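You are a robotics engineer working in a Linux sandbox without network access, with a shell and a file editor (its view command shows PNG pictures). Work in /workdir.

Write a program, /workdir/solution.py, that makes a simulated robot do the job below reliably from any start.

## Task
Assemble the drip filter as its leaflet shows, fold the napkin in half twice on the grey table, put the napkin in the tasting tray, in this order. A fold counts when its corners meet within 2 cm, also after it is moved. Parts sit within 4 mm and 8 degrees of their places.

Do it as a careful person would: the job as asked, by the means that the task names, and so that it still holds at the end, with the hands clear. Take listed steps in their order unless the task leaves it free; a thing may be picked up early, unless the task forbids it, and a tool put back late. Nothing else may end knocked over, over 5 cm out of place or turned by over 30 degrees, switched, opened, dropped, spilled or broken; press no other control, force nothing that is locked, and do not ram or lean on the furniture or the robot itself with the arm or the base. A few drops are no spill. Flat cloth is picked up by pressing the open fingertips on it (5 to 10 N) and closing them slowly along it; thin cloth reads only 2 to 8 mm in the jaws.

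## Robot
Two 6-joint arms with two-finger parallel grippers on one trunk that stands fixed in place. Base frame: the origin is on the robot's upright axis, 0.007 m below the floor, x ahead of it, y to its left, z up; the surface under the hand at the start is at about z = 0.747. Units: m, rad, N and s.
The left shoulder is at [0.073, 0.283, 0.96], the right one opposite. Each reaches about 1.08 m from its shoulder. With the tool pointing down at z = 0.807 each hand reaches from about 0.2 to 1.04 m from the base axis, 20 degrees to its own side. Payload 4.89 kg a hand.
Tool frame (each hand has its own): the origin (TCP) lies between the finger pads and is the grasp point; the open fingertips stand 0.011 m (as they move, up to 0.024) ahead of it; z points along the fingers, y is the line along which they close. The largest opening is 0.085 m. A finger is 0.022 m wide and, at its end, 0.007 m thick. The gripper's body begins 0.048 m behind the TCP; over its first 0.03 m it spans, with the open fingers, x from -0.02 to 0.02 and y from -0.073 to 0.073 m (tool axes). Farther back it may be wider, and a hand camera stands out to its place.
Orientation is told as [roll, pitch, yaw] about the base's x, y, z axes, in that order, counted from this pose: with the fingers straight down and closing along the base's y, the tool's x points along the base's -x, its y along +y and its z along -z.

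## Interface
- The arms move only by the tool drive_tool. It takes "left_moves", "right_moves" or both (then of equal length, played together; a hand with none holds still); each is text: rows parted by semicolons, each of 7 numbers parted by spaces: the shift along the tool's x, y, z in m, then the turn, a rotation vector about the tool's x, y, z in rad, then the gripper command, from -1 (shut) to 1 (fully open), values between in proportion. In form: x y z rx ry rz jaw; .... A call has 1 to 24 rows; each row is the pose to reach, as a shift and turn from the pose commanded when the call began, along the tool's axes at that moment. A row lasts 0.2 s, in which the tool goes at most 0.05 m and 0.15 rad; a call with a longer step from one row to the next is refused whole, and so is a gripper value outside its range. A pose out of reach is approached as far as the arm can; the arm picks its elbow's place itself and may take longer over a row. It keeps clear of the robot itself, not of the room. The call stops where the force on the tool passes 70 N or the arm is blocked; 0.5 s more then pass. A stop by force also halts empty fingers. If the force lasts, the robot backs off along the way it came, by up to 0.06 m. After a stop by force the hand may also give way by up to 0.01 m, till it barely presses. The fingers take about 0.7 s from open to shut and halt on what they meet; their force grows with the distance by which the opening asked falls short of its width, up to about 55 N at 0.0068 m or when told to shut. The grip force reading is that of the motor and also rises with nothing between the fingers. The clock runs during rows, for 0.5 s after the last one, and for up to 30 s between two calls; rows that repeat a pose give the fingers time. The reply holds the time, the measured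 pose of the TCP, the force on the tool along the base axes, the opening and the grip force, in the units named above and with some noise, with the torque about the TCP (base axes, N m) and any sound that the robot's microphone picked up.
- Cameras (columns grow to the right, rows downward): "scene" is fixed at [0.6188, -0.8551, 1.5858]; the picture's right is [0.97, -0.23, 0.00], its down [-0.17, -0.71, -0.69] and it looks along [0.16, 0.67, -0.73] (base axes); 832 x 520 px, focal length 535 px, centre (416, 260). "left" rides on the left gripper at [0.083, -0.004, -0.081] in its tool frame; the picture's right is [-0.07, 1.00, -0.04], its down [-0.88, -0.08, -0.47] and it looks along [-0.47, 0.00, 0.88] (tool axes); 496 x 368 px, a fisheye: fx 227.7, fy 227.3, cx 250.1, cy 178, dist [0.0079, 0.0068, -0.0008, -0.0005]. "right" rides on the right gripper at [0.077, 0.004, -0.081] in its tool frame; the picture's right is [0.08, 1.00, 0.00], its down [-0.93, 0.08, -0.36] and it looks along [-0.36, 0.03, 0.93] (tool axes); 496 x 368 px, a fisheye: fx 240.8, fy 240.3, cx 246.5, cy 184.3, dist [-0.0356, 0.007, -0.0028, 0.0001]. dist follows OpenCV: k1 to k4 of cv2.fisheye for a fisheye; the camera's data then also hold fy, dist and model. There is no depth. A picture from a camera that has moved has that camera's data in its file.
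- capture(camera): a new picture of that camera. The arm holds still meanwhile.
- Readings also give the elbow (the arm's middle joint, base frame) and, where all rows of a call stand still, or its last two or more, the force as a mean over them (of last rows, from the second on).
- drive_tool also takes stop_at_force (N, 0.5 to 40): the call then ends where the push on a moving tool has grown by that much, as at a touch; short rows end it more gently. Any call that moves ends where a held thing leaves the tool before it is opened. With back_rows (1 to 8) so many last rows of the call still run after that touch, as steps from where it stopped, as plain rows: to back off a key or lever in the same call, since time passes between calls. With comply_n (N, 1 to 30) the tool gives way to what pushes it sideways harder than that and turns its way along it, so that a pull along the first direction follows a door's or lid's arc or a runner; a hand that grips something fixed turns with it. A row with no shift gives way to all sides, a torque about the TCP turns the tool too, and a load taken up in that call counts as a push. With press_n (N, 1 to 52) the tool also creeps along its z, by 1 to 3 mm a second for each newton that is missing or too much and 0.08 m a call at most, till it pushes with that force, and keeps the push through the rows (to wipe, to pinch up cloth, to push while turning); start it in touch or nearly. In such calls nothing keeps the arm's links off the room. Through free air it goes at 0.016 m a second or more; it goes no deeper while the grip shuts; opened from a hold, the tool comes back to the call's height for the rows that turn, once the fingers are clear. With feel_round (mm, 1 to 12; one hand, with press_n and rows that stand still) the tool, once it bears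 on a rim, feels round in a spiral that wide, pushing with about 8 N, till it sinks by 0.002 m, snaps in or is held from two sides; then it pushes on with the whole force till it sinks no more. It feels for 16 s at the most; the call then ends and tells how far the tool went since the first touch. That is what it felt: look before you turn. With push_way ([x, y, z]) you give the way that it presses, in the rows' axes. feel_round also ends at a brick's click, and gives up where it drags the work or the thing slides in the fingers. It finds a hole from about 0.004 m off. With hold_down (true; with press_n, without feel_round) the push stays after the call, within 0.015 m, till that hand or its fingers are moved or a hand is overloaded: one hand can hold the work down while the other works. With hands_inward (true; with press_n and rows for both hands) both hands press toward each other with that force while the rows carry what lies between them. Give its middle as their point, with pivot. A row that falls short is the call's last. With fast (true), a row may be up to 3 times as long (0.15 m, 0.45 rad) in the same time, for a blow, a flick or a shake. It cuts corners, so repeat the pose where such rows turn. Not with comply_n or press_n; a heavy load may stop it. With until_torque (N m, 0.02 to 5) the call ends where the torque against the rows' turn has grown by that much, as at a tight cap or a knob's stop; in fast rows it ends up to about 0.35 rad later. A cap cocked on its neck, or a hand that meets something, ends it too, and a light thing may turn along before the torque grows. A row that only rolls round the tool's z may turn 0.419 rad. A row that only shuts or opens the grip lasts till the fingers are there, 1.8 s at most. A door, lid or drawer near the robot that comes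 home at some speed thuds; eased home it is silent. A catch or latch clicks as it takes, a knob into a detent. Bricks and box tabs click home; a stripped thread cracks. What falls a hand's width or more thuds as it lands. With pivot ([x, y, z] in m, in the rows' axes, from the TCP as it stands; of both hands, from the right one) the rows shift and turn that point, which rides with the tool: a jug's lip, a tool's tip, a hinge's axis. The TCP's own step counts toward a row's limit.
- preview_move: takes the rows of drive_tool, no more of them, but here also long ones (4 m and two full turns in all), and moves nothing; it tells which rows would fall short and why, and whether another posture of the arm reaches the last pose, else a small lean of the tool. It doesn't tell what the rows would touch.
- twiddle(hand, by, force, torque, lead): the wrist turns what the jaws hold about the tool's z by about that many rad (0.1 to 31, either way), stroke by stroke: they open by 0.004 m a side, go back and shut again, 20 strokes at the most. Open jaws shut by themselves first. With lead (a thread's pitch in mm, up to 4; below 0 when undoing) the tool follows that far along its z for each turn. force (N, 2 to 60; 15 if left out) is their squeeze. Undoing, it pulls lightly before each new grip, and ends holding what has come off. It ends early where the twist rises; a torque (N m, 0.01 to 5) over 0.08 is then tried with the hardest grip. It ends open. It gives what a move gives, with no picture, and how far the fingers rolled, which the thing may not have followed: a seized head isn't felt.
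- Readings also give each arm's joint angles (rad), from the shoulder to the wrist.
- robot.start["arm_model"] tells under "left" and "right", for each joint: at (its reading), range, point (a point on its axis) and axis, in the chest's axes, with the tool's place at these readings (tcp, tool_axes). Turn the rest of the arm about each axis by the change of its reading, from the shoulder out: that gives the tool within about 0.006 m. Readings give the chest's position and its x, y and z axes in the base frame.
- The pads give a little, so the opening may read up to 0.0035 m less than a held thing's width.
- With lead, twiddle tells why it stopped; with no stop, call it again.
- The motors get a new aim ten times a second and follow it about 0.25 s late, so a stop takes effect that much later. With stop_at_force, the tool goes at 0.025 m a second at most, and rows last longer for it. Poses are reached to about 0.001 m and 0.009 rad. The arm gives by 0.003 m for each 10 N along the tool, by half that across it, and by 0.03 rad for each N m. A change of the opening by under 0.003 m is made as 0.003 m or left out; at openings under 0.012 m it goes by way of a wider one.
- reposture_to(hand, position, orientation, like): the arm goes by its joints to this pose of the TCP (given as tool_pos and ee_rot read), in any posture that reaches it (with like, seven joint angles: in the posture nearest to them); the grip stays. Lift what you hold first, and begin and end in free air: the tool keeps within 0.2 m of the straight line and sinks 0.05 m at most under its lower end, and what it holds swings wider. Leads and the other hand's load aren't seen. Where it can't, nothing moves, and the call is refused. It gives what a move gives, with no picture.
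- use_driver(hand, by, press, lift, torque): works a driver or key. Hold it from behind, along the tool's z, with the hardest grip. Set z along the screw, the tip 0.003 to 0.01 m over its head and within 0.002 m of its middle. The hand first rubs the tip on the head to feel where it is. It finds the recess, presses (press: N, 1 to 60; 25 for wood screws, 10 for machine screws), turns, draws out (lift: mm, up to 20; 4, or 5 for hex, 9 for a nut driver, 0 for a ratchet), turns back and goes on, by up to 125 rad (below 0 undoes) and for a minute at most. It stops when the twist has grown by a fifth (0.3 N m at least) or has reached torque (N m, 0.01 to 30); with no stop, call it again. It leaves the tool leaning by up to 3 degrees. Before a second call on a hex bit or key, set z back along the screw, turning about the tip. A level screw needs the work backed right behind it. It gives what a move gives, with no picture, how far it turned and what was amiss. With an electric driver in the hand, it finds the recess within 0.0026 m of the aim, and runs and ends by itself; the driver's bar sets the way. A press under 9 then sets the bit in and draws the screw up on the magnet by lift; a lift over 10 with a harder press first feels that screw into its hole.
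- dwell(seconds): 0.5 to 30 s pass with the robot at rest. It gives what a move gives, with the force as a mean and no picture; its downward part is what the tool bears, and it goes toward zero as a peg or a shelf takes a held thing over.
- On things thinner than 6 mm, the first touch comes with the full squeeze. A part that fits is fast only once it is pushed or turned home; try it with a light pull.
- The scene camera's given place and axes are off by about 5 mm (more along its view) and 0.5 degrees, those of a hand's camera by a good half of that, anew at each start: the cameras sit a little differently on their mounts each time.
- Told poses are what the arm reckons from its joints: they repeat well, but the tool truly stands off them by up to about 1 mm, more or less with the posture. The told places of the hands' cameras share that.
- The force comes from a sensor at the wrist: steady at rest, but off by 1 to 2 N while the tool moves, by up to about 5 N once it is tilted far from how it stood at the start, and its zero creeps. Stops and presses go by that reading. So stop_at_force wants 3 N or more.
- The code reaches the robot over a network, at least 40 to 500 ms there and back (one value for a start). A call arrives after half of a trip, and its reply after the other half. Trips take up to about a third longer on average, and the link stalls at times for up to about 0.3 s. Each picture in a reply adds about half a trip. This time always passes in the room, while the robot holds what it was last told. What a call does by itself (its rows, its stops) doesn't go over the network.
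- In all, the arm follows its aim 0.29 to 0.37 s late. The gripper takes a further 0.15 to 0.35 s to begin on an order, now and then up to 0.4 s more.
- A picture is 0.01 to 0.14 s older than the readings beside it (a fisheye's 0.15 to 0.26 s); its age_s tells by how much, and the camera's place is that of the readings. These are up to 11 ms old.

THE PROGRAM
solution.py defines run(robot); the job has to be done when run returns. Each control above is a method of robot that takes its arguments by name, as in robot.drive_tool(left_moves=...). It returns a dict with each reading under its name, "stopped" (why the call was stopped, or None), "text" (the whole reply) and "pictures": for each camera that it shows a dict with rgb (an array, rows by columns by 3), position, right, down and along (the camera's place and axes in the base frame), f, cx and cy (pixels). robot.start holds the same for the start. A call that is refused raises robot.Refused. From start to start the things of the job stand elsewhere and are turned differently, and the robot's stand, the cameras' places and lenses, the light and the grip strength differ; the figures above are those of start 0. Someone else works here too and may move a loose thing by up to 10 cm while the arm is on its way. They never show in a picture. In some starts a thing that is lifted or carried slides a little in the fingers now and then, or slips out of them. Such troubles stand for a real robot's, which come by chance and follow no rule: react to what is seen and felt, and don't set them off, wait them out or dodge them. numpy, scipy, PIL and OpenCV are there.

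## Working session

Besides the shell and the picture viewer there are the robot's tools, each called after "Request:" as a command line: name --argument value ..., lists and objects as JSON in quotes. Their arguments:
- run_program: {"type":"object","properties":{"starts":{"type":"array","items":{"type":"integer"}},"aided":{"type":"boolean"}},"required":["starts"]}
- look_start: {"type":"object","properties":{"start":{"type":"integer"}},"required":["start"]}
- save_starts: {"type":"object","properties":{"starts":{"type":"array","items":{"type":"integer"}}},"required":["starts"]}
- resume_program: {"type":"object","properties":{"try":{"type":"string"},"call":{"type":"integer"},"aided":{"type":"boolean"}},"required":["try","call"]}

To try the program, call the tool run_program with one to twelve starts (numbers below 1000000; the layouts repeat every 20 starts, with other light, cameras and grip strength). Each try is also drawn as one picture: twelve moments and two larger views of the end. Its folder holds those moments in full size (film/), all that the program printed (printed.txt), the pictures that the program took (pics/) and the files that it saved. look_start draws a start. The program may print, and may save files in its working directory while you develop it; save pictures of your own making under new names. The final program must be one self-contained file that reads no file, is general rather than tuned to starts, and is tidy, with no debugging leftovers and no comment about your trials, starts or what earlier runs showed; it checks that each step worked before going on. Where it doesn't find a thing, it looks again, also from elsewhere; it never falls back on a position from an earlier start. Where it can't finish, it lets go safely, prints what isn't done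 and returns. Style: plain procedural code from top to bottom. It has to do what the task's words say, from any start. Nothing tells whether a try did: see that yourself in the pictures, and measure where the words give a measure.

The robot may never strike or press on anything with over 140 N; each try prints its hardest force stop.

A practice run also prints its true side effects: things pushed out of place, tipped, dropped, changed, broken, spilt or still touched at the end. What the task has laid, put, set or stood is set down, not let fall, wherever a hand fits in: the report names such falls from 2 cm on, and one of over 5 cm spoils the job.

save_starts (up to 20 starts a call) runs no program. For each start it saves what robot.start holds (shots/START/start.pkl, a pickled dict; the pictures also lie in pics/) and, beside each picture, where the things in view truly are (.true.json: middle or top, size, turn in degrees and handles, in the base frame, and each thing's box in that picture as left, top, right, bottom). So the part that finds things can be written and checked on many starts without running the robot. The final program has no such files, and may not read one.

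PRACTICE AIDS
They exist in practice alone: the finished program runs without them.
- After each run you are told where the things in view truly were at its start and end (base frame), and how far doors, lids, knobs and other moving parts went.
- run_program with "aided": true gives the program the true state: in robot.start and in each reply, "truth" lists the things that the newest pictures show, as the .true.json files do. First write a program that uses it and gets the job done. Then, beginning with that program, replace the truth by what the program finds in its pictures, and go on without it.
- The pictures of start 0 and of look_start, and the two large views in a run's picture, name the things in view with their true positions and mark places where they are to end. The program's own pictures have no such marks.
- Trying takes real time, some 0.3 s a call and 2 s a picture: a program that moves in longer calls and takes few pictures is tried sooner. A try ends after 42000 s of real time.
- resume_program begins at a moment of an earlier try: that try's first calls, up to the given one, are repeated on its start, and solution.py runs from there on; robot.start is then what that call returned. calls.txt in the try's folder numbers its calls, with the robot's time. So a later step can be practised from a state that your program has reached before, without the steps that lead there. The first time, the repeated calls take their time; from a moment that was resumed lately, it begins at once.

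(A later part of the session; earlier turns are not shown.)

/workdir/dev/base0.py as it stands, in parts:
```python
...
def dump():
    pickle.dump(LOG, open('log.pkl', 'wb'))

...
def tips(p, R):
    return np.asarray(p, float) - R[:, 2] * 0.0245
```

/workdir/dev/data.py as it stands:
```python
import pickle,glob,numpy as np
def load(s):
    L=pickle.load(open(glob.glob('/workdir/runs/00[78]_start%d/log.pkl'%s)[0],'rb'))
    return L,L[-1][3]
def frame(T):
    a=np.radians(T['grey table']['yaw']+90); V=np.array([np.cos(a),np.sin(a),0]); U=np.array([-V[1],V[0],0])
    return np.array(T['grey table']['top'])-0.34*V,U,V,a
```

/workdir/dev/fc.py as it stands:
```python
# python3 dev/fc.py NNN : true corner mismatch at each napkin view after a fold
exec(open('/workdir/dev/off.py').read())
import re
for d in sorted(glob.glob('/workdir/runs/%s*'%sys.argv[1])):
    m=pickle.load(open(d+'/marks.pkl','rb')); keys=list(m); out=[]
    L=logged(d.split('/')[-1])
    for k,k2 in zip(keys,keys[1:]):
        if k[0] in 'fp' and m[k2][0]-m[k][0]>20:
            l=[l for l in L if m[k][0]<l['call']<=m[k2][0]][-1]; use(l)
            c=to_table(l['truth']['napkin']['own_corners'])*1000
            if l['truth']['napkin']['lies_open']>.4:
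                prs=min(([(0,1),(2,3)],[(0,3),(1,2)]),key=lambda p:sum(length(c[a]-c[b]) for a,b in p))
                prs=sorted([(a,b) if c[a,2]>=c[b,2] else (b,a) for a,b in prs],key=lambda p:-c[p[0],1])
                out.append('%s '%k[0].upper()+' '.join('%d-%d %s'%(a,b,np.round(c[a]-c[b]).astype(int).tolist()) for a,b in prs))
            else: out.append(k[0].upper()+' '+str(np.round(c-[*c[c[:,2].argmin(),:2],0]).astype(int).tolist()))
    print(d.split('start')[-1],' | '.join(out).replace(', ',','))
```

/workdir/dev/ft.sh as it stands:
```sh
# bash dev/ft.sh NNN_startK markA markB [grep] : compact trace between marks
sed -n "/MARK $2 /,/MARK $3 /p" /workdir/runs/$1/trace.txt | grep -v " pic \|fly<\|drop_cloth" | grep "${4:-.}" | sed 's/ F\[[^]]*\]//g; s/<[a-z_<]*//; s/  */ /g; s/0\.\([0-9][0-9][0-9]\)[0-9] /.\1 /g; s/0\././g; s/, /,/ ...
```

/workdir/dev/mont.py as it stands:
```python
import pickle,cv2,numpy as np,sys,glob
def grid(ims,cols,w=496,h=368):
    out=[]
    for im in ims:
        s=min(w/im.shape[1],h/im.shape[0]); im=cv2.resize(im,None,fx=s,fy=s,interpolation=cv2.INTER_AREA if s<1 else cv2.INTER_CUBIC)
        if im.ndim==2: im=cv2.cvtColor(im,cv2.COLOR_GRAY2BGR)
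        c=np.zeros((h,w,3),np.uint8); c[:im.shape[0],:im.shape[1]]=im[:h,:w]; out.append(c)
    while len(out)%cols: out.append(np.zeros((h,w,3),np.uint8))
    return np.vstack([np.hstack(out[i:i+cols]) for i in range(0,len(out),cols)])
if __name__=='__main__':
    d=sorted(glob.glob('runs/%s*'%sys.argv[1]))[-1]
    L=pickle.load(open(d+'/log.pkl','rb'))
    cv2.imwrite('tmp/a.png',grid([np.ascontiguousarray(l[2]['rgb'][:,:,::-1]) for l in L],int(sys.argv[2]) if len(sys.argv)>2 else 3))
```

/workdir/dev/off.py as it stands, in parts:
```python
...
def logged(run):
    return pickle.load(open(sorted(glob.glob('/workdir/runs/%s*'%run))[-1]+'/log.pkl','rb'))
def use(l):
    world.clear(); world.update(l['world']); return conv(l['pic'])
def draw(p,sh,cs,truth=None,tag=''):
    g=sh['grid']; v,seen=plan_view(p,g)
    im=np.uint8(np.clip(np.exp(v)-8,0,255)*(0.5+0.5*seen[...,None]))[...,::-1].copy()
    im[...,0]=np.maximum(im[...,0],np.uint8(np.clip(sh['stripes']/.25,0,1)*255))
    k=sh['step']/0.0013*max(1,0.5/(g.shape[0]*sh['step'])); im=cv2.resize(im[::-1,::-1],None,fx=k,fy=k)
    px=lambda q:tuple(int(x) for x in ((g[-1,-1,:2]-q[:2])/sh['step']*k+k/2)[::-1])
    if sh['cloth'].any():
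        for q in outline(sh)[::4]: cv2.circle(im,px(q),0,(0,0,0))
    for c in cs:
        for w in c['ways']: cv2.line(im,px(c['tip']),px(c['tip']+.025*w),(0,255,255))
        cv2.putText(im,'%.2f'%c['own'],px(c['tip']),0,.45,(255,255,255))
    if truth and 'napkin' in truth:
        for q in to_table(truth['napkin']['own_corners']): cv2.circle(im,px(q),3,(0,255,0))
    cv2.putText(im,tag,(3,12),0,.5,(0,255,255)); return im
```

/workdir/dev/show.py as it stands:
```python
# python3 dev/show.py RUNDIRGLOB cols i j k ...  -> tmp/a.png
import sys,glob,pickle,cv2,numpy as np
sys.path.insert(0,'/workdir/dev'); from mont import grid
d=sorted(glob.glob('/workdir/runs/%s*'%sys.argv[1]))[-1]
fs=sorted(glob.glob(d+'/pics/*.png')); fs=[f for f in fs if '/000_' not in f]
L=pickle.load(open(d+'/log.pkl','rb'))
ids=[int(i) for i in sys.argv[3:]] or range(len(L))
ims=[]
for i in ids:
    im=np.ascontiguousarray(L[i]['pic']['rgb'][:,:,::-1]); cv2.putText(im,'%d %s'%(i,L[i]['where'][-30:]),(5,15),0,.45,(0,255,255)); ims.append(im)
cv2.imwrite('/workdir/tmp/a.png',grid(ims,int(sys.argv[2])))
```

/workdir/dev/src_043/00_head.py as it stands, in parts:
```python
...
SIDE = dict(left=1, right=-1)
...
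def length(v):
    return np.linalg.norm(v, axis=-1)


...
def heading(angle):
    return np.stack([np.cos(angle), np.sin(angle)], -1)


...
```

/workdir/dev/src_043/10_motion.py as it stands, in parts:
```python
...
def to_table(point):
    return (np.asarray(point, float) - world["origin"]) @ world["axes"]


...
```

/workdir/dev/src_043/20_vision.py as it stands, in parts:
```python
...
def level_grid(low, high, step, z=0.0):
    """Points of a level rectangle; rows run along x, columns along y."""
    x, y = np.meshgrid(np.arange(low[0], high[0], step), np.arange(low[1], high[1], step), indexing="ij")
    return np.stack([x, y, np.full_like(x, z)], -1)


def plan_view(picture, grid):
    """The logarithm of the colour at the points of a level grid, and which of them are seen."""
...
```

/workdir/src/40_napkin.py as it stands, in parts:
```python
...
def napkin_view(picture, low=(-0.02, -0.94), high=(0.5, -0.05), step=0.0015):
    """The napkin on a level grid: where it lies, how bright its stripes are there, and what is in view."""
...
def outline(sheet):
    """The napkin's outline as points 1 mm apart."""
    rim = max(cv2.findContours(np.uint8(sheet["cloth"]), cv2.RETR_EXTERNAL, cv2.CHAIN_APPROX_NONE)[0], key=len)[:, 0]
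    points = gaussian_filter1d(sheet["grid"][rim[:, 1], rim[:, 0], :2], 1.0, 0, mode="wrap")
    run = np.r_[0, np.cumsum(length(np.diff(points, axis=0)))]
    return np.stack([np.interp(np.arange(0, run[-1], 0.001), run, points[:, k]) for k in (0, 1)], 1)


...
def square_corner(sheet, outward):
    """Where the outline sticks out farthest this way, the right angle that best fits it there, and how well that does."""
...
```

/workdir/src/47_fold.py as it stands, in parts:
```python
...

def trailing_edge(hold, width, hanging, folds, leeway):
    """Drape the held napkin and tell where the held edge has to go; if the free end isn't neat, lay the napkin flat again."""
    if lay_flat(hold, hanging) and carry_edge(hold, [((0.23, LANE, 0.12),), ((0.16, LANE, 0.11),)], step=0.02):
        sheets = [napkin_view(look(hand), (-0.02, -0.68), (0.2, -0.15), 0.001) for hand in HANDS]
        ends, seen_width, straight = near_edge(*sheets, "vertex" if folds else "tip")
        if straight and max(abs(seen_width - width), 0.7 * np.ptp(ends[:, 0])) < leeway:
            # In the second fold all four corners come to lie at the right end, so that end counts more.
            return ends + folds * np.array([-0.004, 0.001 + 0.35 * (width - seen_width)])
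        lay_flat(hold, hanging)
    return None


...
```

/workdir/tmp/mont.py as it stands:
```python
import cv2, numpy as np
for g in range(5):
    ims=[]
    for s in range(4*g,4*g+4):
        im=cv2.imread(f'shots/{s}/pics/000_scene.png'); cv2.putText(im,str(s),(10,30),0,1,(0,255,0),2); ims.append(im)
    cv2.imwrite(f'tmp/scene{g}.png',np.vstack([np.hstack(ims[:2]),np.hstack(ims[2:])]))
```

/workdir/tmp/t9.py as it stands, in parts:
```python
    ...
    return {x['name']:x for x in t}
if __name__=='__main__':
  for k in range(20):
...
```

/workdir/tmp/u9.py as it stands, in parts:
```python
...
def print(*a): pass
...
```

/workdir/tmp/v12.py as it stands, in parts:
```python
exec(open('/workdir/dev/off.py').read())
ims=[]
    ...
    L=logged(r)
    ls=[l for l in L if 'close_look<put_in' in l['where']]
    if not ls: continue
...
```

```bash
cd /workdir && python3 dev/fc.py 043 | sed 's/F [0-9]-[0-9] \[[^]]*[0-9][0-9][0-9][^]]*\] [0-9]-[0-9] \[[^]]*\] |/x/g'
```

```text
87 x F 3-2 [-6,0,1] 0-1 [6,-2,1] | F [[1,0,4],[-4,2,2],[-2,-1,2],[0,0,1]] | P [[2,-1,10],[-4,2,7],[-2,0,6],[0,0,5]]
88 
89 x x F 2-1 [1,-2,1] 3-0 [-1,-1,1] | F [[0,6,2],[2,4,2],[0,0,1],[-1,4,3]] | P [[0,5,7],[2,1,6],[0,0,5],[1,2,8]]
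90 x x x F 0-1 [3,7,3] 2-3 [2,-7,3] | x x F 1-2 [2,12,9] 0-3 [4,-9,9] | F [[-5,1,11],[0,0,0],[-4,0,7],[-5,7,12]] | P [[-3,1,14],[0,0,5],[-4,0,11],[-3,7,16]]
91 x x x x x x x x x x x F 1-0 [7,6,1] 3-2 [7,6,3] | F [[-4,2,3],[1,8,6],[0,0,0],[1,3,1]] | P [[0,1,12],[3,-1,11],[0,0,6],[1,2,7]]
92 x x F 1-0 [-3,-6,6] 2-3 [0,5,1] | F [[-2,3,4],[-6,2,8],[0,0,0],[1,-3,1]] | P [[-1,2,10],[-4,0,13],[0,0,5],[-1,-4,6]]
93 x F 1-0 [-12,17,6] 2-3 [4,5,9] | F [[-8,-17,7],[0,0,5],[-7,-13,14],[-10,-19,8]] | P [[-9,-17,12],[0,0,11],[-3,-16,18],[-8,-17,12]]
94 x x x x F 3-2 [-5,5,3] 0-1 [4,0,8] | F [[8,-10,10],[2,-11,3],[-1,-7,3],[0,0,1]] | P [[8,-10,16],[0,-10,8],[-3,-6,8],[0,0,6]]
95 x F 2-3 [-4,2,3] 1-0 [6,5,1] | F [[-5,-2,2],[1,0,3],[0,0,1],[-1,-3,2]] | P [[-5,-2,8],[1,-1,9],[0,0,6],[-2,-2,7]]
96 F 3-0 [9,4,4] 1-2 [-2,-1,4] | F [[8,-15,6],[9,-15,14],[10,-13,11],[0,0,1]] | P [[7,-11,9],[12,-12,14],[13,-11,11],[0,0,7]]
97 x x F 3-2 [-7,4,4] 0-1 [9,-7,8] | F [[6,-10,14],[-3,-4,2],[-3,-5,1],[0,0,0]] | P [[9,-9,20],[-2,-4,7],[-3,-4,6],[0,0,5]]
98 F 2-1 [-1,-1,5] 3-0 [7,2,1] | F [[4,-4,1],[5,-1,1],[0,0,0],[9,-1,4]] | P [[1,-3,7],[1,2,7],[0,0,4],[8,-2,8]]
```

```bash
cd /workdir && diff -r src dev/src_043 && echo same; for s in 93 96 97; do m=$(grep -o "MARK fold_over[0-9]*" runs/043_start$s/trace.txt | tail -2 | head -1 | cut -d' ' -f2); echo == $s; bash dev/ft.sh 043_start$s $m put_in_tray0 | grep -v "feel_down\|slide \|shut" | sed 's/ L \[.*C\[/ [/' ; done
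```

```text
same
== 93
MARK fold_over1 404 [[307,-522,8],[-8,-511,-10],[-15,-199,-8],[306,-202,15]]
407 grip_edge [[307,-522,8],[-8,-511,-10],[-15,-199,-8],[306,-202,15]] 
408 grip_edge [[307,-522,8],[-12,-511,8],[-12,-200,18],[306,-202,15]] 
409 grip_edge [[306,-524,8],[-10,-509,9],[-18,-203,17],[304,-202,15]] 
410 grip_edge [[248,-518,8],[56,-507,201],[54,-204,214],[244,-202,15]] 
411 carry_edge [[-15,-567,25],[39,-557,341],[43,-255,351],[11,-251,24]] 
412 carry_edge [[44,-567,-237],[40,-557,61],[45,-255,70],[53,-258,-233]] 
413 carry_edge [[43,-583,0],[335,-559,45],[339,-254,56],[35,-258,0]] 
414 carry_edge [[43,-583,0],[160,-555,121],[164,-254,130],[35,-258,0]] 
 # edge .324 straight .999 own 1.00 .98 [ .034 -.2593] [ .042 -.583] bulge .005 blunt .005
417 lay_edge_on [[37,-581,0],[54,-567,20],[42,-264,29],[35,-258,0]] 
418 lay_edge_on [[37,-582,0],[52,-569,6],[39,-262,9],[35,-258,0]] 
 # sides [.320 .156 .336 .1491] of .160 .321 area 1.00
 # sides [.149 .320 .156 .3362] of .160 .321 area 1.00
 # edge .155 straight 1.000 own 1.00 1.00 [ .019 -.2862] [ .023 -.4416] bulge .002 blunt .001
MARK fold_over2 436 [[305,-452,0],[292,-435,4],[-20,-436,8],[-23,-441,-4]]
440 grip_edge [[305,-452,0],[292,-435,4],[-20,-436,8],[-23,-441,-4]] 
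441 grip_edge [[305,-452,0],[292,-434,4],[-17,-434,17],[-20,-441,14]] 
442 grip_edge [[303,-451,0],[289,-434,4],[-19,-435,16],[-20,-440,16]] 
443 grip_edge [[244,-457,0],[231,-438,5],[53,-433,208],[51,-438,210]] 
444 carry_edge [[8,-495,25],[20,-470,30],[39,-483,349],[38,-488,353]] 
445 carry_edge [[-14,-494,-235],[7,-468,-231],[40,-485,69],[39,-490,73]] 
446 carry_edge [[48,-500,12],[54,-484,7],[329,-484,55],[327,-490,58]] 
447 carry_edge [[48,-500,12],[54,-484,7],[161,-485,129],[160,-489,133]] 
 # edge .155 straight .998 own 1.00 1.00 [ .034 -.3442] [ .045 -.4991] bulge .004 blunt .004
450 lay_edge_on [[47,-500,9],[54,-484,6],[52,-494,27],[49,-498,27]] 
451 lay_edge_on [[46,-500,7],[54,-483,5],[48,-496,14],[44,-502,8]] 
 # sides [.155 .160 .159 .1637] of .160 .160 area 1.01
MARK put_in_tray0 459 [[46,-500,7],[54,-483,5],[48,-496,14],[44,-502,8]]
== 96
MARK fold_over0 279 [[-14,-499,-13],[-21,-204,0],[238,-312,1],[186,-495,34]]
282 grip_edge [[-14,-499,-13],[-21,-204,0],[238,-312,1],[186,-495,34]] 
283 grip_edge [[-16,-500,13],[-14,-206,21],[238,-312,1],[186,-495,34]] 
284 grip_edge [[-18,-500,15],[-19,-206,14],[238,-312,1],[186,-495,34]] 
285 grip_edge [[53,-497,209],[52,-207,210],[231,-281,1],[208,-527,1]] 
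286 carry_edge [[39,-548,350],[39,-258,349],[9,-282,21],[11,-564,28]] 
287 carry_edge [[38,-547,70],[40,-259,70],[11,-283,-244],[-10,-561,-236]] 
288 carry_edge [[302,-549,91],[294,-255,88],[16,-262,3],[25,-567,14]] 
289 carry_edge [[160,-547,131],[160,-259,128],[16,-262,3],[25,-567,14]] 
 # edge .305 straight 1.000 own 1.00 1.00 [ .017 -.2629] [ .021 -.5677] bulge .006 blunt .002
292 lay_edge_on [[27,-553,26],[23,-263,26],[16,-262,1],[25,-564,14]] 
293 lay_edge_on [[20,-557,7],[14,-260,5],[16,-262,1],[24,-566,12]] 
 # sides [.309 .159 .310 .1568] of .153 .306 area 1.07
 # sides [.156 .309 .159 .3105] of .153 .306 area 1.07
 # edge .159 straight 1.000 own 1.00 1.00 [ .012 -.2873] [ .021 -.4463] bulge .002 blunt .002
MARK fold_over1 311 [[279,-440,6],[-22,-440,3],[-20,-438,-1],[289,-436,10]]
315 grip_edge [[279,-440,6],[-22,-440,3],[-20,-438,-1],[289,-436,10]] 
316 grip_edge [[279,-440,6],[-18,-437,20],[-17,-437,16],[289,-436,10]] 
317 grip_edge [[277,-439,6],[-20,-438,17],[-18,-437,14],[286,-436,10]] 
318 grip_edge [[216,-444,7],[52,-436,210],[53,-436,208],[227,-441,10]] 
319 carry_edge [[21,-486,23],[40,-487,352],[40,-486,350],[25,-484,29]] 
320 carry_edge [[-1,-480,-240],[40,-488,70],[39,-487,68],[-2,-472,-235]] 
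321 carry_edge [[26,-470,1],[298,-488,93],[298,-487,92],[30,-458,7]] 
322 carry_edge [[25,-470,1],[161,-486,132],[160,-485,130],[29,-458,6]] 
 # edge .172 straight .999 own .88 1.00 [ .044 -.3011] [ .026 -.4725] bulge .004 blunt .013
325 lay_edge_on [[25,-470,1],[31,-468,28],[34,-467,25],[25,-456,2]] 
326 lay_edge_on [[10,-470,6],[12,-471,17],[14,-469,14],[2,-455,1]] 
 # sides [.166 .157 .165 .1543] of .153 .153 area 1.13
MARK put_in_tray0 334 [[10,-470,6],[11,-470,14],[13,-468,11],[2,-455,1]]
== 97
MARK fold_over2 344 [[-22,-198,2],[312,-203,1],[309,-532,5],[-22,-523,-5]]
347 grip_edge [[-22,-198,2],[312,-203,1],[309,-532,5],[-22,-523,-5]] 
348 grip_edge [[-17,-198,19],[312,-203,1],[309,-532,5],[-20,-523,12]] 
349 grip_edge [[-20,-197,17],[310,-202,1],[308,-532,5],[-21,-522,17]] 
350 grip_edge [[51,-200,210],[259,-202,2],[261,-528,6],[51,-519,210]] 
351 carry_edge [[40,-251,351],[42,-251,19],[33,-583,17],[40,-570,352]] 
352 carry_edge [[38,-249,72],[25,-251,-241],[21,-583,-244],[38,-570,72]] 
353 carry_edge [[337,-248,56],[45,-248,0],[42,-583,1],[341,-570,55]] 
354 carry_edge [[160,-250,130],[45,-248,0],[41,-582,0],[160,-569,132]] 
 # edge .335 straight 1.000 own 1.00 1.00 [ .045 -.2481] [ .042 -.5827] bulge .001 blunt .002
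357 lay_edge_on [[49,-254,28],[45,-248,0],[38,-582,0],[47,-576,27]] 
358 lay_edge_on [[38,-256,9],[45,-247,0],[38,-582,1],[41,-576,5]] 
 # sides [.324 .159 .330 .1563] of .163 .326 area .99
 # sides [.156 .324 .159 .3308] of .163 .326 area .99
 # edge .160 straight 1.000 own 1.00 1.00 [ .020 -.2825] [ .019 -.4421] bulge .002 blunt .006
MARK fold_over3 376 [[-17,-446,7],[-23,-438,-7],[314,-444,1],[306,-439,5]]
380 grip_edge [[-17,-446,7],[-23,-438,-7],[314,-444,1],[306,-439,5]] 
381 grip_edge [[-10,-445,17],[-20,-439,14],[314,-444,1],[306,-439,5]] 
382 grip_edge [[-16,-444,15],[-21,-438,17],[311,-443,1],[303,-439,5]] 
383 grip_edge [[55,-443,204],[51,-437,210],[255,-446,1],[247,-441,5]] 
384 carry_edge [[41,-494,345],[40,-488,353],[2,-491,19],[21,-474,15]] 
385 carry_edge [[40,-494,65],[39,-487,73],[-23,-483,-245],[-7,-470,-247]] 
386 carry_edge [[338,-494,50],[337,-487,58],[39,-481,3],[41,-476,0]] 
387 carry_edge [[159,-494,125],[159,-487,133],[39,-481,2],[40,-476,0]] 
 # edge .155 straight 1.000 own 1.00 1.00 [ .045 -.3262] [ .040 -.4816] bulge .004 blunt .005
390 lay_edge_on [[49,-486,24],[45,-478,27],[38,-481,2],[40,-476,0]] 
391 lay_edge_on [[46,-485,14],[38,-480,2],[38,-481,1],[40,-476,0]] 
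 # sides [.162 .161 .163 .1632] of .163 .163 area 1.02
MARK put_in_tray0 399 [[46,-485,14],[38,-480,2],[38,-481,1],[40,-476,0]]
```

```bash
cd /workdir && cat dev/hc.py; python3 dev/hc.py 042; python3 dev/hc.py 043; bash dev/ft.sh 043_start93 fold_over0 fold_over1 | tail -9
```

```text
# held corners of fold 1 through the steps: (x, inward, z) against the ideal place
import re,glob,sys,numpy as np
E=r'# edge (\S+) straight (\S+) own (\S+) (\S+) \[ *(\S+) +(\S+?) *\] \[ *(\S+) +(\S+?) *\]'
C=lambda l:np.array(eval(re.search(r' C(\[\[.*?\]\])',l)[1]),float)
for a in sys.argv[1:]:
 for d in sorted(glob.glob('/workdir/runs/%s*'%a)):
  T=open(d+'/trace.txt').read().split('\n')
  for i,l in enumerate(T):
    if 'lay_edge_on' in l and 'lay_edge_on' not in T[i+1]:
      back=lambda pat,j=i:next(k for k in range(j,0,-1) if re.search(pat,T[k]))
      t=back('# edge'); s=back('# shut'); h=back('# edge',s)
      H=np.array(re.search(E,T[h]).groups(),float); R=np.array(re.search(E,T[t]).groups(),float)
      if H[0]<.25: continue
      fit=H[4:].reshape(2,2)*1000; w=H[0]*500; ends=R[4:].reshape(2,2)*1000
      c0=C(T[h+1]); ids=[np.linalg.norm(c0[:,:2]-f,axis=1).argmin() for f in fit]
      slid=np.array([[-19,-360+w],[-19,-360-w]]); u=(ends[0]-ends[1]); u/=np.linalg.norm(u); land=ends.mean(0)+np.array([u*w*.98,-u*w*.98])
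      steps=[(c0,fit),(C(T[back(' slide<',s)]),slid),(C(T[s-1]),slid),(C(T[i-1]),land),(C(T[i+3]),land)]
      for k in (0,1):
        print(d[-10:-8],d[-2:],'LR'[k],'%.2f'%H[2+k],*['%3d,%3d,%3d |'%(c[ids[k],0]-q[k,0],(c[ids[k],1]-q[k,1])*(-1,1)[k],c[ids[k],2]) for c,q in steps],end='  ' if not k else '\n')
42 67 L 1.00  -1,  0,  1 |   3,  2, -9 |   0,  6, 14 |   7,  6, 26 |  -8,  3,  2 |  42 67 R 0.99  -1,  0,  5 |  -1, -3,-12 |  -3,  3, 16 |   4,  2, 28 |  -3,  0, 13 |
42 73 L 1.00  -1,  0,  4 |   5,  1,-12 |   4,  1, 11 |   8,  1, 25 |  -3,  0,  2 |  42 73 R 1.00   0,  0,  0 |   3,  0,-10 |   2,  1, 13 |   8,  0, 24 |   2, -2,  1 |
42 76 L 0.98   0, -3,  9 |   1, -1, -5 |   3, -1, 15 |   6, -2, 25 |   0, -5,  9 |  42 76 R 0.88   0, -1,  4 |  -1, -1,  3 |   1, -1, 14 |   5,  0, 27 |   3, -3,  6 |
42 77 L 1.00   0, -1,  9 |   1,  0,  8 |   2,  0, 13 |   6,  0, 26 |   0,  0, 11 |  42 77 R 1.00   0,  0,  2 |   1, -1, -8 |   2, -2, 14 |   5, -2, 26 |   0, -2,  6 |
42 78 L 1.00   0,  1,  1 |  10,  1,-12 |   4,  3, 12 |   8,  2, 25 |   0,  0,  2 |  42 78 R 0.97  -1,  1,  1 |   2,  2,-11 |   0,  1, 16 |   3,  0, 27 |  -3, -1,  2 |
42 80 L 1.00   0,  0,  5 |   1,  0, -5 |   1,  0, 13 |   8,  0, 25 |  -3, -3,  6 |  42 80 R 1.00   0, -2,  2 |   2, -3, -7 |   2, -3, 13 |   9, -3, 25 |   1, -3,  2 |
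42 81 L 0.98   2,  0,  1 |   5,  3, -7 |   3,  6, 12 |  10,  5, 24 |   2,  0,  2 |  42 81 R 1.00   1, -1,  1 |   5, -2,-13 |  -5, 14, 21 |   0, 13, 32 |  -4,  7,  8 |
42 82 L 1.00   0,  0,  3 |  -1,  2,  2 |   1,  3, 15 |   5,  3, 27 |  -1,  0,  5 |  42 82 R 1.00   3,  0,  1 |   5, -1, -4 |   3,  0, 15 |   8,  0, 26 |   2, -1,  2 |
42 83 L 1.00   0,  0,  0 |   3,  2, -8 |   2,  4, 12 |   8,  5, 24 |   0,  2,  2 |  42 83 R 1.00   0,  0,  0 |  -2, -1,-10 |  -2,  0, 17 |   2,  0, 29 |  -2, -2,  1 |
42 84 L 0.97  -1,  1,  0 |   3,  4,-10 |   0,  3, 13 |   6,  2, 25 |   3,  2,  4 |  42 84 R 1.00  -1,  0,  5 |  -2,  0,  3 |   0,  0, 16 |   6,  0, 26 |   0, -5,  1 |
42 85 L 1.00   0,  0,  1 |   8,  2,-13 |   3,  3, 12 |   8,  2, 25 |   2,  0,  2 |  42 85 R 0.99   0,  0,  1 |   5,  0,-12 |   5,  0, 11 |  10,  0, 23 |   6, -4,  2 |
42 86 L 1.00   0,  0,  8 |  -1,  2,  8 |  -1,  3, 16 |   4,  0, 28 |  -1, -2,  7 |  42 86 R 1.00  -1,  0,  3 |  -3,  1, -3 |  -3,  1, 16 |   2,  1, 28 |  -4,  1, 17 |
43 87 L 0.99  -2,  1,  4 |   0,  5, -7 |   2,  4, 16 |   5,  3, 26 |   0,  1,  4 |  43 87 R 1.00  -1,  0,  1 |   0, -1,-10 |  -1,  0, 17 |   5,  0, 26 |  -1, -1,  2 |
43 89 L 1.00   1,  0,  1 |   5,  1, -6 |   5,  2, 11 |   8,  1, 24 |   0,  0,  2 |  43 89 R 1.00   0, -1,  2 |   0, -2, -7 |   0,  0, 15 |   4, -1, 27 |   0, -4,  3 |
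43 90 L 1.00  -1,  0,  4 |  -2,  2,  1 |  -2,  3, 15 |   3,  1, 27 |  -1,  0,  7 |  43 90 R 1.00  -1, -2,  4 |  -2, -2,  2 |  -1, -2, 16 |   4, -2, 27 |   0, -7,  3 |
43 90 L 1.00   0,  4,  1 |   3,  6,-10 |  -2,  8, 14 |   5,  6, 26 |  -4,  4, 12 |  43 90 R 0.94   1, -5,  4 |   1, -5,  2 |   1, -3, 15 |   6, -5, 26 |   3, -6, 11 |
43 91 L 1.00   0,  0,  0 |   6,  3,-12 |   0, 10, 14 |   7, 10, 25 |   2,  6,  1 |  43 91 R 1.00   3,  0,  0 |   5, -1, -6 |   5,  2, 11 |   9,  1, 24 |  -5,  2,  9 |
43 92 L 0.90  -1, -5, 19 |  -7, -4,  7 |  -4, -4, 17 |   2, -4, 30 |  -6, -6, 13 |  43 92 R 1.00   0,  0,  0 |   7, -2,-13 |   4, -2, 13 |   7, -2, 24 |   3, -3,  1 |
43 93 L 0.94   1, -3, 10 |   4, -2, -8 |   1,  2, 17 |   7, -1, 29 |   4, -3,  9 |  43 93 R 1.00   6,  6,  0 |  11,  8,-10 |   9, 10,  9 |  12,  9, 20 |  10,  7,  6 |
43 94 L 0.98   0, -3, 11 |   1, -3, -6 |   3, -3, 15 |   6, -3, 24 |   0, -4,  9 |  43 94 R 1.00   1, -1,  5 |   1, -1,  4 |   2,  0, 14 |   7, -1, 26 |   4, -3,  3 |
43 95 L 1.00   4,  0,  1 |  14,  0,-14 |   6,  0, 10 |   9, -1, 22 |   4, -3,  2 |  43 95 R 1.00   0,  0,  3 |   0,  1, -6 |   1,  0, 16 |   4,  0, 28 |   0, -2,  5 |
43 96 L 1.00   0, -2,  7 |  -2, -2,  0 |   0,  0, 14 |   5, -1, 26 |  -3, -4,  5 |  43 96 R 1.00   0, 15,  1 |   5, 14,-13 |   1, 13, 15 |   5, 12, 26 |  -1,  8,  7 |
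43 97 L 0.97  -3, -2, 10 |  -3,  0,  2 |  -1, -1, 17 |   3, -2, 28 |  -7,  0,  9 |  43 97 R 1.00  -2, -1,  2 |  -3, -1, -5 |  -2,  0, 17 |   4, -1, 27 |  -1, -1,  5 |
43 98 L 0.94  -2,  0,  5 |  -1,  1,  4 |   1,  1, 13 |   5,  0, 25 |   1, -1,  1 |  43 98 R 1.00  -1, -2,  7 |  -4, -3, -2 |   1, -3, 16 |   5, -4, 27 |  -2, -7,  5 |
386 carry_edge L [ .334 -.271 .0604] g.001 R [ .332 -.548 .0601] g.001 C[[333,-568,52],[49,-564,0],[45,-249,10],[334,-255,57]] 
 # edge .321 straight .999 own 1.00 1.00 [ .044 -.2481] [ .043 -.569 ] bulge .006 blunt .004
 # side .318
 # edge .318 straight 1.000 own .94 1.00 [ .043 -.252 ] [ .042 -.5701] bulge .005 blunt .007
400 feel_down L [ .084 -.288 .0251] g.020 C[[368,-572,8],[49,-564,0],[47,-249,9],[366,-252,15]] touch
402 feel_down R [ .082 -.534 .0252] g.020 C[[368,-573,8],[48,-564,0],[47,-249,9],[366,-252,15]] touch
403 slide L [ .021 -.236 .025 ] g.020 R [ .021 -.483 .0252] g.020 C[[307,-522,8],[-12,-511,-6],[-17,-198,-6],[306,-202,15]] 
404 slide L [ .021 -.237 .0742] g.020 R [ .021 -.483 .0737] g.020 C[[307,-522,8],[-8,-511,-10],[-15,-199,-8],[306,-202,15]] 
MARK fold_over1 404 [[307,-522,8],[-8,-511,-10],[-15,-199,-8],[306,-202,15]]
```

```bash
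cd /workdir && cat > tmp/v13.py <<'EOF'
exec(open('/workdir/dev/off.py').read())
from multiprocessing import Pool
def job(d):
    r=d.split('/')[-1]; L=logged(r); out=[]
    for i,l in enumerate(L):
        held='close_look<' in l['where'] and 'put_in' not in l['where']; trail='trailing_edge' in l['where']
        if not(held or trail): continue
        p=use(l); c=to_table(l['truth']['napkin']['own_corners']); o=0.75*np.pi*SIDE[p['hand']]
        if min(length(a-b) for a,b in permutations(c[:,:2],2))<.06 and (held or np.sort([length(a-b) for a,b in permutations(c,2)])[0]<.06): continue
        low=c[c[:,2]<.04]
        if not len(low): continue
        q=low[(low[:,:2]@heading(o)).argmax()]
        sh=napkin_view(p,q[:2]-.13,q[:2]+.13,.001) if held else napkin_view(p,(-0.02, -0.68), (0.2, -0.15), 0.001)
        if sh['area']<.004: continue
        k=square_corner(sh,o)
        g=level_grid(k['tip']-.03,k['tip']+.03,.0003,.007); v,seen=plan_view(p,g)
        im=np.uint8(np.clip(np.exp(v)-8,0,255))[::-1,::-1,::-1].copy()
        px=lambda q:tuple(int(x) for x in ((g[-1,-1,:2]-q[:2])/.0003)[::-1])
        cv2.circle(im,px(q),3,(0,255,0)); cv2.circle(im,px(k['tip']),2,(255,0,0)); cv2.circle(im,px(k['vertex']),2,(0,255,255))
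        cv2.putText(im,'%s %d %s z%d'%(r[-2:],i,'HT'[trail],q[2]*1000),(2,12),0,.45,(255,255,255))
        pts=outline(sh); pts=pts[length(pts-k['tip'])<.09]
        out.append(dict(r=r,i=i,held=held,o=o,q=q,k=k,im=im[:199,:199],pts=pts))
    return out
if __name__=='__main__':
    ds=sorted(glob.glob('/workdir/runs/042*')+glob.glob('/workdir/runs/043*'))
    with Pool(4) as P: D=sum(P.map(job,ds),[])
    pickle.dump(D,open('/workdir/tmp/tips.pkl','wb')); print(len(D))
EOF
nproc; time python3 tmp/v13.py; cat > tmp/v14.py <<'EOF'
exec(open('/workdir/dev/off.py').read())
D=pickle.load(open('/workdir/tmp/tips.pkl','rb'))
D=[d for d in D if d['k']['own']>.7]
for d in D: d['e']=length(d['q'][:2]-d['k']['tip'])*1000; d['b']=(d['k']['vertex']-d['k']['tip'])@heading(d['o'])*1000
print(len(D),np.percentile([d['e'] for d in D],[50,75,90,95,99]))
for lo,hi in ((-9,1),(1,2),(2,3),(3,4),(4,5),(5,7),(7,10),(10,30)):
    s=[d for d in D if lo<=d['b']<hi]
    print(lo,hi,len(s),np.sort([round((d['k']['tip']-d['q'][:2])@heading(d['o'])*1000) for d in s])[-25:])
S=sorted(D,key=lambda d:-max(d['e'],d['b']*1.5))[:42]
rows=[np.hstack([d['im'] for d in S[i:i+7]]) for i in range(0,42,7)]
cv2.imwrite('/workdir/tmp/a.png',np.vstack(rows))
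EOF
python3 tmp/v14.py
```

```text
2
316
316 [ 2.30894682  3.74313772  6.90889283  8.86520698 15.28507597]
-9 1 137 [ 1  1  1  1  1  1  1  1  1  1  2  2  2  2  2  2  2  3  3  3  4  4  8  9
 10]
1 2 41 [-1 -1 -1  0  0  0  0  0  0  0  0  0  1  1  1  1  1  1  1  2  2  2  3  3
  4]
2 3 25 [-3 -2 -2 -2 -1 -1 -1 -1 -1 -1 -1 -1 -1  0  0  0  0  0  0  1  1  1  1  1
  2]
3 4 21 [-3 -2 -2 -1 -1 -1 -1 -1  0  0  0  0  0  0  0  1  2  2  2  2  5]
4 5 21 [-4 -3 -3 -2 -2 -1 -1 -1 -1  0  0  0  0  0  0  0  0  1  3  3  5]
5 7 19 [-4 -4 -4 -3 -3 -2 -2 -2 -2 -1 -1 -1 -1 -1 -1  0  0  1  2]
7 10 22 [-5 -5 -4 -4 -4 -3 -3 -3 -3 -3 -2 -2 -2 -2 -2 -2 -2 -2 -1 -1  0  1]
10 30 30 [-4 -4 -3 -3 -3 -3 -3 -3 -3 -3 -3 -2 -2 -2 -2 -2 -2 -2 -2 -1 -1 -1  0  1
  2]
real	0m4.420s
user	0m6.896s
sys	0m1.003s
```

View /workdir/tmp/a.png

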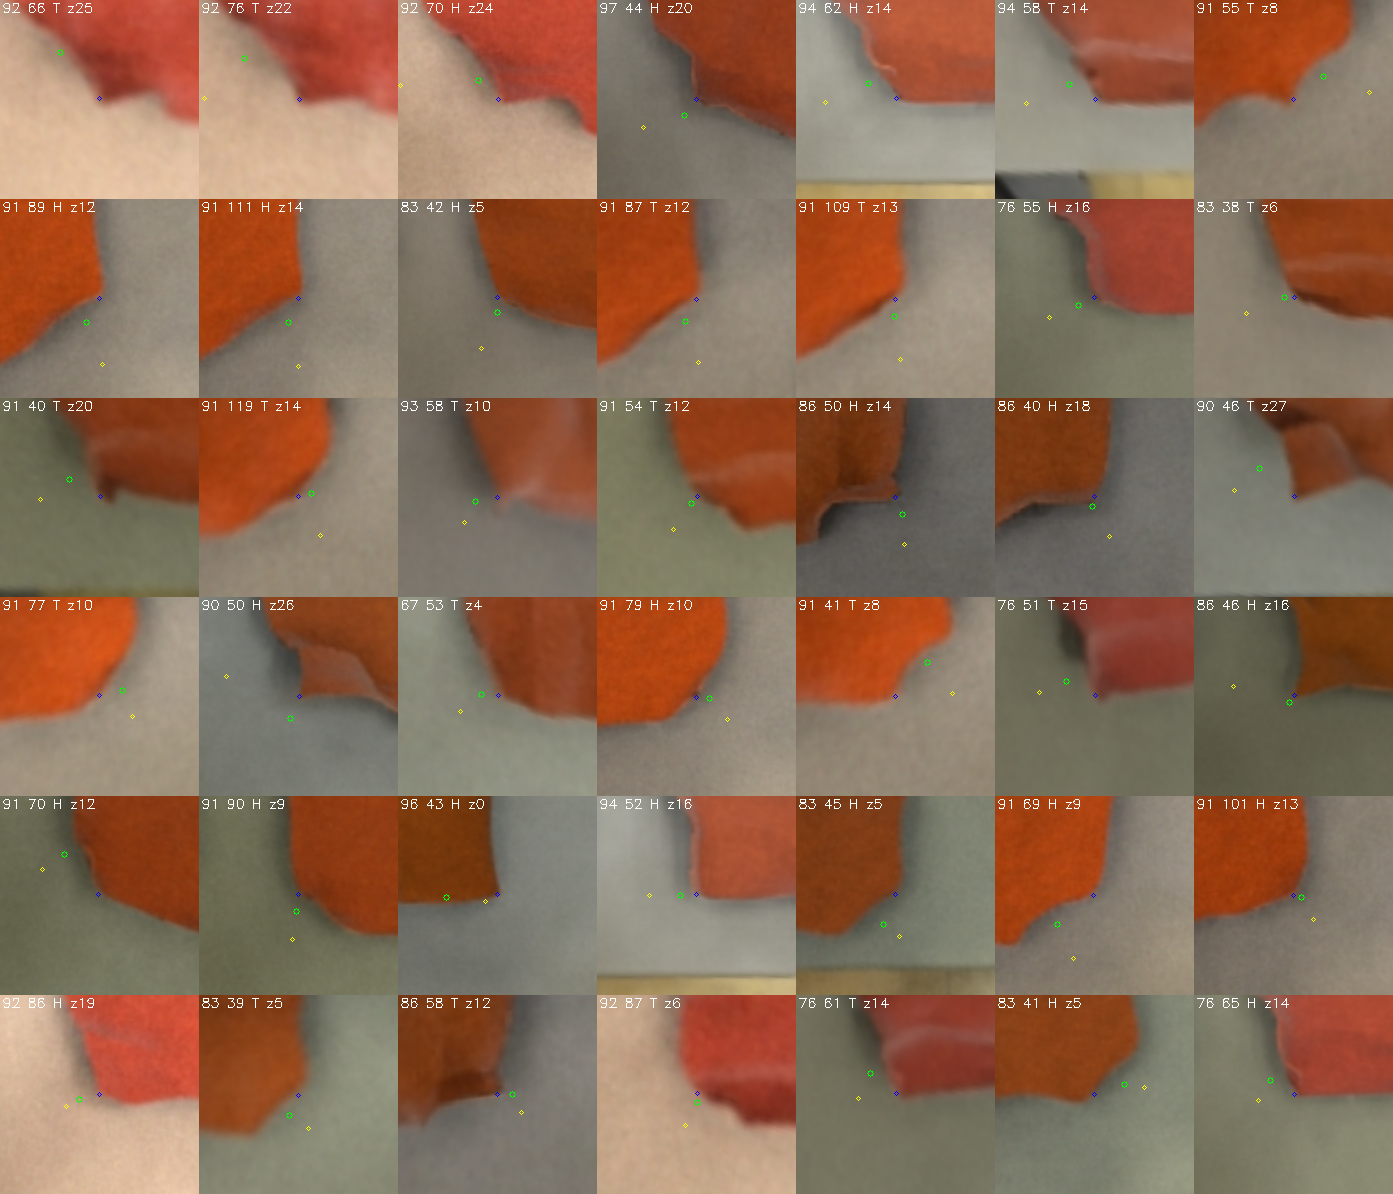

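```bash
cd /workdir; ls -d runs/03[6-9]* runs/04* | wc -l; grep "held thing" runs/03[6-9]*/trace.txt runs/04*/trace.txt | grep -v " pinch<" | sed 's/runs.//; s/.trace.txt//; s/ F\[[^]]*\]//g; s/C\[\[.*\]\]//; s/stopped in row \([0-9]*\) (\(.\).*/r\1 \2/; s/  */ /g' | cut -c1-170; ls runs | sed 's/_.*//' | uniq -c | awk '$1>3' | tr '\n' ' '; grep "held thing" runs/00*/trace.txt runs/01*/trace.txt | grep bring | sed 's/runs.//; s/.trace.txt//; s/ F\[[^]]*\]//g; s/stopped in row \([0-9]*\) (\(.\).*/r\1 \2/; s/  */ /g' | cut -c1-150
```

```text
62
036_start40:148 255s fly<bring:lid<stack L [ 0.1985 -0.0724 0.0875] g0.0107 r8 l
037_start43:94 181s fly<bring:plate<put_aside L [ 0.3196 -0.1533 0.043 ] g0.0699 r18 l
037_start46:162 328s carry_edge<lift_corners<lay_out L [ 0.1378 -0.3546 0.3164] g0.0000 R [ 0.0552 -0.5671 0.3166] g0.0021 r9 l
037_start46:221 492s grip_edge<fold_over<wrapped L [ 0.0491 -0.2297 0.2146] g0.0000 R [ 0.0502 -0.4891 0.2126] g0.0016 r10 l
037_start47:173 359s carry_edge<lift_corners<lay_out L [ 0.1002 -0.3477 0.3064] g0.0000 R [ 0.0764 -0.5348 0.3095] g0.0016 r16 l
037_start48:209 398s carry_edge<lift_corners<lay_out L [ 0.1253 -0.3994 0.1589] g0.0000 R [ 0.3024 -0.5533 0.1635] g0.0020 r5 l
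037_start50:322 670s carry_edge<lift_corners<lay_out L [ 0.2325 -0.2121 0.1528] g0.0000 R [ 0.1231 -0.452 0.1547] g0.0012 r5 l
040_start62:61 122s glide<bring:coaster<stack L [ 0.26 -0.1119 0.0446] g0.0056 r8 l
040_start70:81 190s glide<bring:coaster<stack L [ 0.2461 -0.1556 0.0787] g0.0047 r6 l
040_start70:237 494s carry_edge<lift_corners<lay_out L [ 0.054 -0.3261 0.3603] g0.0000 R [ 0.0525 -0.4933 0.353 ] g0.0021 r1 l
041_start62:82 181s glide<bring:coaster<stack L [ 0.3114 -0.0454 0.0507] g0.0056 r7 l
041_start67:248 501s carry_edge<drag_across<lay_out R [ 0.1158 -0.2503 0.0662] g0.0004 r4 r
041_start72:113 271s bring:coaster<stack:coaster<assemble L [ 0.3303 -0.0533 0.0412] g0.0000 r2 l
041_start72:253 515s glide<bring:lid<stack L [ 0.2711 -0.1942 0.0514] g0.0099 r6 l
041_start72:344 812s lift_corners<lay_out<wrapped L [ 0.1009 -0.3479 0.2972] g0.0000 R [ 0.1505 -0.4937 0.2963] g0.0015 r13 l
042_start81:119 279s glide<bring:coaster<stack L [ 0.1344 -0.3149 0.0801] g0.0060 r5 l
042_start84:422 1055s carry_edge<lift_corners<lay_out L [ 0.0495 -0.2745 0.3544] g0.0021 R [ 0.0502 -0.5844 0.3539] g0.0000 r4 r
043_start88:95 204s glide<bring:plate<stack L [ 0.2981 -0.0366 0.1427] g0.0000 r13 l
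043_start90:97 237s glide<bring:plate<put_aside R [ 0.1795 -0.2627 0.0598] g0.0000 r10 r
043_start90:199 481s lift_corners<lay_out<wrapped L [ 0.0893 -0.4308 0.3048] g0.0000 R [ 0.1869 -0.5353 0.3006] g0.0025 r7 l
043_start91:275 675s lift_corners<lay_out<wrapped L [ 0.0286 -0.3447 0.3048] g0.0000 R [ 0.1923 -0.5838 0.3045] g0.0019 r16 l
043_start92:384 872s lift_corners<lay_out<wrapped L [ 0.1157 -0.3203 0.3349] g0.0017 R [ 0.0457 -0.5458 0.3314] g0.0000 r8 r
043_start92:601 1412s lift_corners<lay_out<wrapped L [ 0.0474 -0.2629 0.3538] g0.0000 R [ 0.0542 -0.5604 0.3518] g0.0021 r16 l
043_start93:218 437s lift_corners<lay_out<wrapped L [ 0.3154 -0.451 0.1386] g0.0000 R [ 0.1823 -0.5972 0.1387] g0.0012 r4 l
043_start93:224 456s carry_edge<drag_across<lay_out R [ 0.099 -0.2606 0.435 ] g0.0000 r18 r
043_start93:321 708s lift_corners<lay_out<wrapped L [ 0.0431 -0.3182 0.3299] g0.0016 R [ 0.1264 -0.5495 0.329 ] g0.0000 r7 r
     10 007      10 008       4 011       4 012       6 015       4 036       8 037      12 040      12 041      12 042      12 043 011_start20:36 78s fly<set_down:glass<bring L [ 0.2615 -0.1603 0.0943] g0.0577 r5 l
015_start24:139 263s fly<bring:press<assemble R [ 0.3438 -0.6778 0.1997] g0.0060 r17 r
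015_start29:242 451s fly<bring:press<assemble R [ 0.3057 -0.4178 0.2051] g0.0076 r11 r
015_start31:85 157s fly<bring:glass<assemble L [ 0.3738 -0.1474 0.1453] g0.0605 r8 l
016_start29:40 107s fly<bring:coaster<assemble R [ 0.3124 -0.383 0.0913] g0.0060 r5 r
016_start29:111 264s fly<bring:plate<assemble R [ 0.212 -0.3096 0.0968] g0.0000 r15 r
016_start31:55 117s fly<bring:coaster<assemble L [ 0.4016 -0.0737 0.0514] g0.0048 r16 l
```

```bash
cd /workdir && python3 dev/show.py 043_start88 3 20 24 25 26 28 29; sed -n 120,160p runs/043_start88/trace.txt | cut -c1-150
```

```text
107 pic 23 right look<look<view_from
108 234s glide<fly<park R [ 0.0649 -0.5346  0.1712] g0.0851 F[1.0, 0.0, -0.4]  
109 238s glide<fly<park R [-0.094  -0.7493  0.3295] g0.0851 F[0.6, 0.0, -0.6]  
110 242s glide<fly<view_from L [ 0.0061 -0.0281  0.17  ] g0.0844 F[-0.5, -0.1, 0.0]  
111 245s glide<fly<view_from L [ 0.1885 -0.3408  0.1692] g0.0844 F[0.1, 0.2, 0.0]  
112 pic 24 left look<look<view_from
113 248s glide<fly<view_from L [ 0.1896 -0.1192  0.1692] g0.0844 F[-0.1, -0.9, -0.1]  
114 pic 25 left look<look<view_from
115 253s glide<fly<view_from L [ 0.3004 -0.1766  0.1693] g0.0844 F[0.1, -0.1, -0.7]  
116 pic 26 left look<look<view_from
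117 257s glide<fly<view_from L [ 0.2001 -0.2004  0.1703] g0.0844 F[0.5, 0.0, -0.4]  
118 pic 27 left look<look<view_from
119 266s glide<fly<bring L [ 0.2382 -0.1971  0.125 ] g0.0729 F[-0.4, -0.7, -0.3]  
120 269s glide<fly<bring L [ 0.2795 -0.1928  0.0674] g0.0616 F[-0.1, -0.5, 0.0]  
121 pic 28 left look<look<bring
  # plate seen 4.7 0.49
122 271s take:plate<bring:plate<stack L [ 0.2796 -0.1928  0.0672] g0.0152 F[0.0, -0.4, 0.3]  
123 273s take:plate<bring:plate<stack L [ 0.2597 -0.2296  0.0632] g0.0152 F[0.3, 0.1, 0.0]  
124 276s feel_down<take:plate<bring L [ 0.2606 -0.2289  0.0415] g0.0152 F[-0.1, -0.3, 1.8]  stopped in row 11 (left hand): the force on the tool chang
125 277s feel_down<take:plate<bring L [ 0.2597 -0.2286  0.0415] g0.0152 F[0.1, -0.9, 0.1]  stopped in row 2 (left hand): the force on the tool changed
126 278s take:plate<bring:plate<stack L [ 0.2599 -0.2285  0.0424] g0.0152 F[0.1, -0.7, -0.1]  
127 279s let_go:plate<take:plate<bring L [ 0.26   -0.2286  0.0437] g0.0152 F[0.1, -0.9, -0.2]  
128 280s work_fingers<let_go:plate<take L [ 0.26   -0.2286  0.0437] g0.0152 F[0.2, -0.6, -0.1]  
129 282s let_go:plate<take:plate<bring L [ 0.2597 -0.2286  0.0725] g0.0152 F[0.6, -0.6, -0.2]  
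130 284s let_go:plate<take:plate<bring L [ 0.2598 -0.2287  0.0725] g0.0607 F[0.4, -0.8, -0.9]  
131 289s glide<fly<park L [-0.1359  0.2173  0.3288] g0.0828 F[0.3, -0.3, -1.2]  
132 294s glide<fly<view_from R [ 0.2695 -0.5     0.17  ] g0.0851 F[0.5, -0.3, 0.1]  
133 pic 29 right look<look<view_from
134 298s glide<fly<view_from R [ 0.2967 -0.3064  0.1698] g0.0851 F[0.1, -0.2, -0.2]  
135 pic 30 right look<look<view_from
136 303s glide<fly<view_from R [ 0.2703 -0.2602  0.1699] g0.0851 F[1.6, 0.5, -0.8]  
137 pic 31 right look<look<view_from
138 307s glide<fly<park R [ 0.0654 -0.5351  0.1705] g0.0851 F[0.4, 0.2, -0.6]  
139 311s glide<fly<park R [-0.0944 -0.7492  0.33  ] g0.0851 F[0.3, 0.5, 0.1]  
140 316s glide<fly<view_from L [ 0.0063 -0.0268  0.1691] g0.0828 F[-0.2, -0.1, -0.1]  
141 319s glide<fly<view_from L [ 0.1889 -0.3407  0.1711] g0.0828 F[0.2, 0.3, -0.4]  
142 pic 32 left look<look<view_from
143 323s glide<fly<view_from L [ 0.1902 -0.1203  0.1701] g0.0828 F[0.3, -0.7, -0.3]  
144 pic 33 left look<look<view_from
145 328s glide<fly<view_from L [ 0.3004 -0.1768  0.1703] g0.0828 F[-0.4, 0.0, -0.4]  
146 pic 34 left look<look<view_from
```

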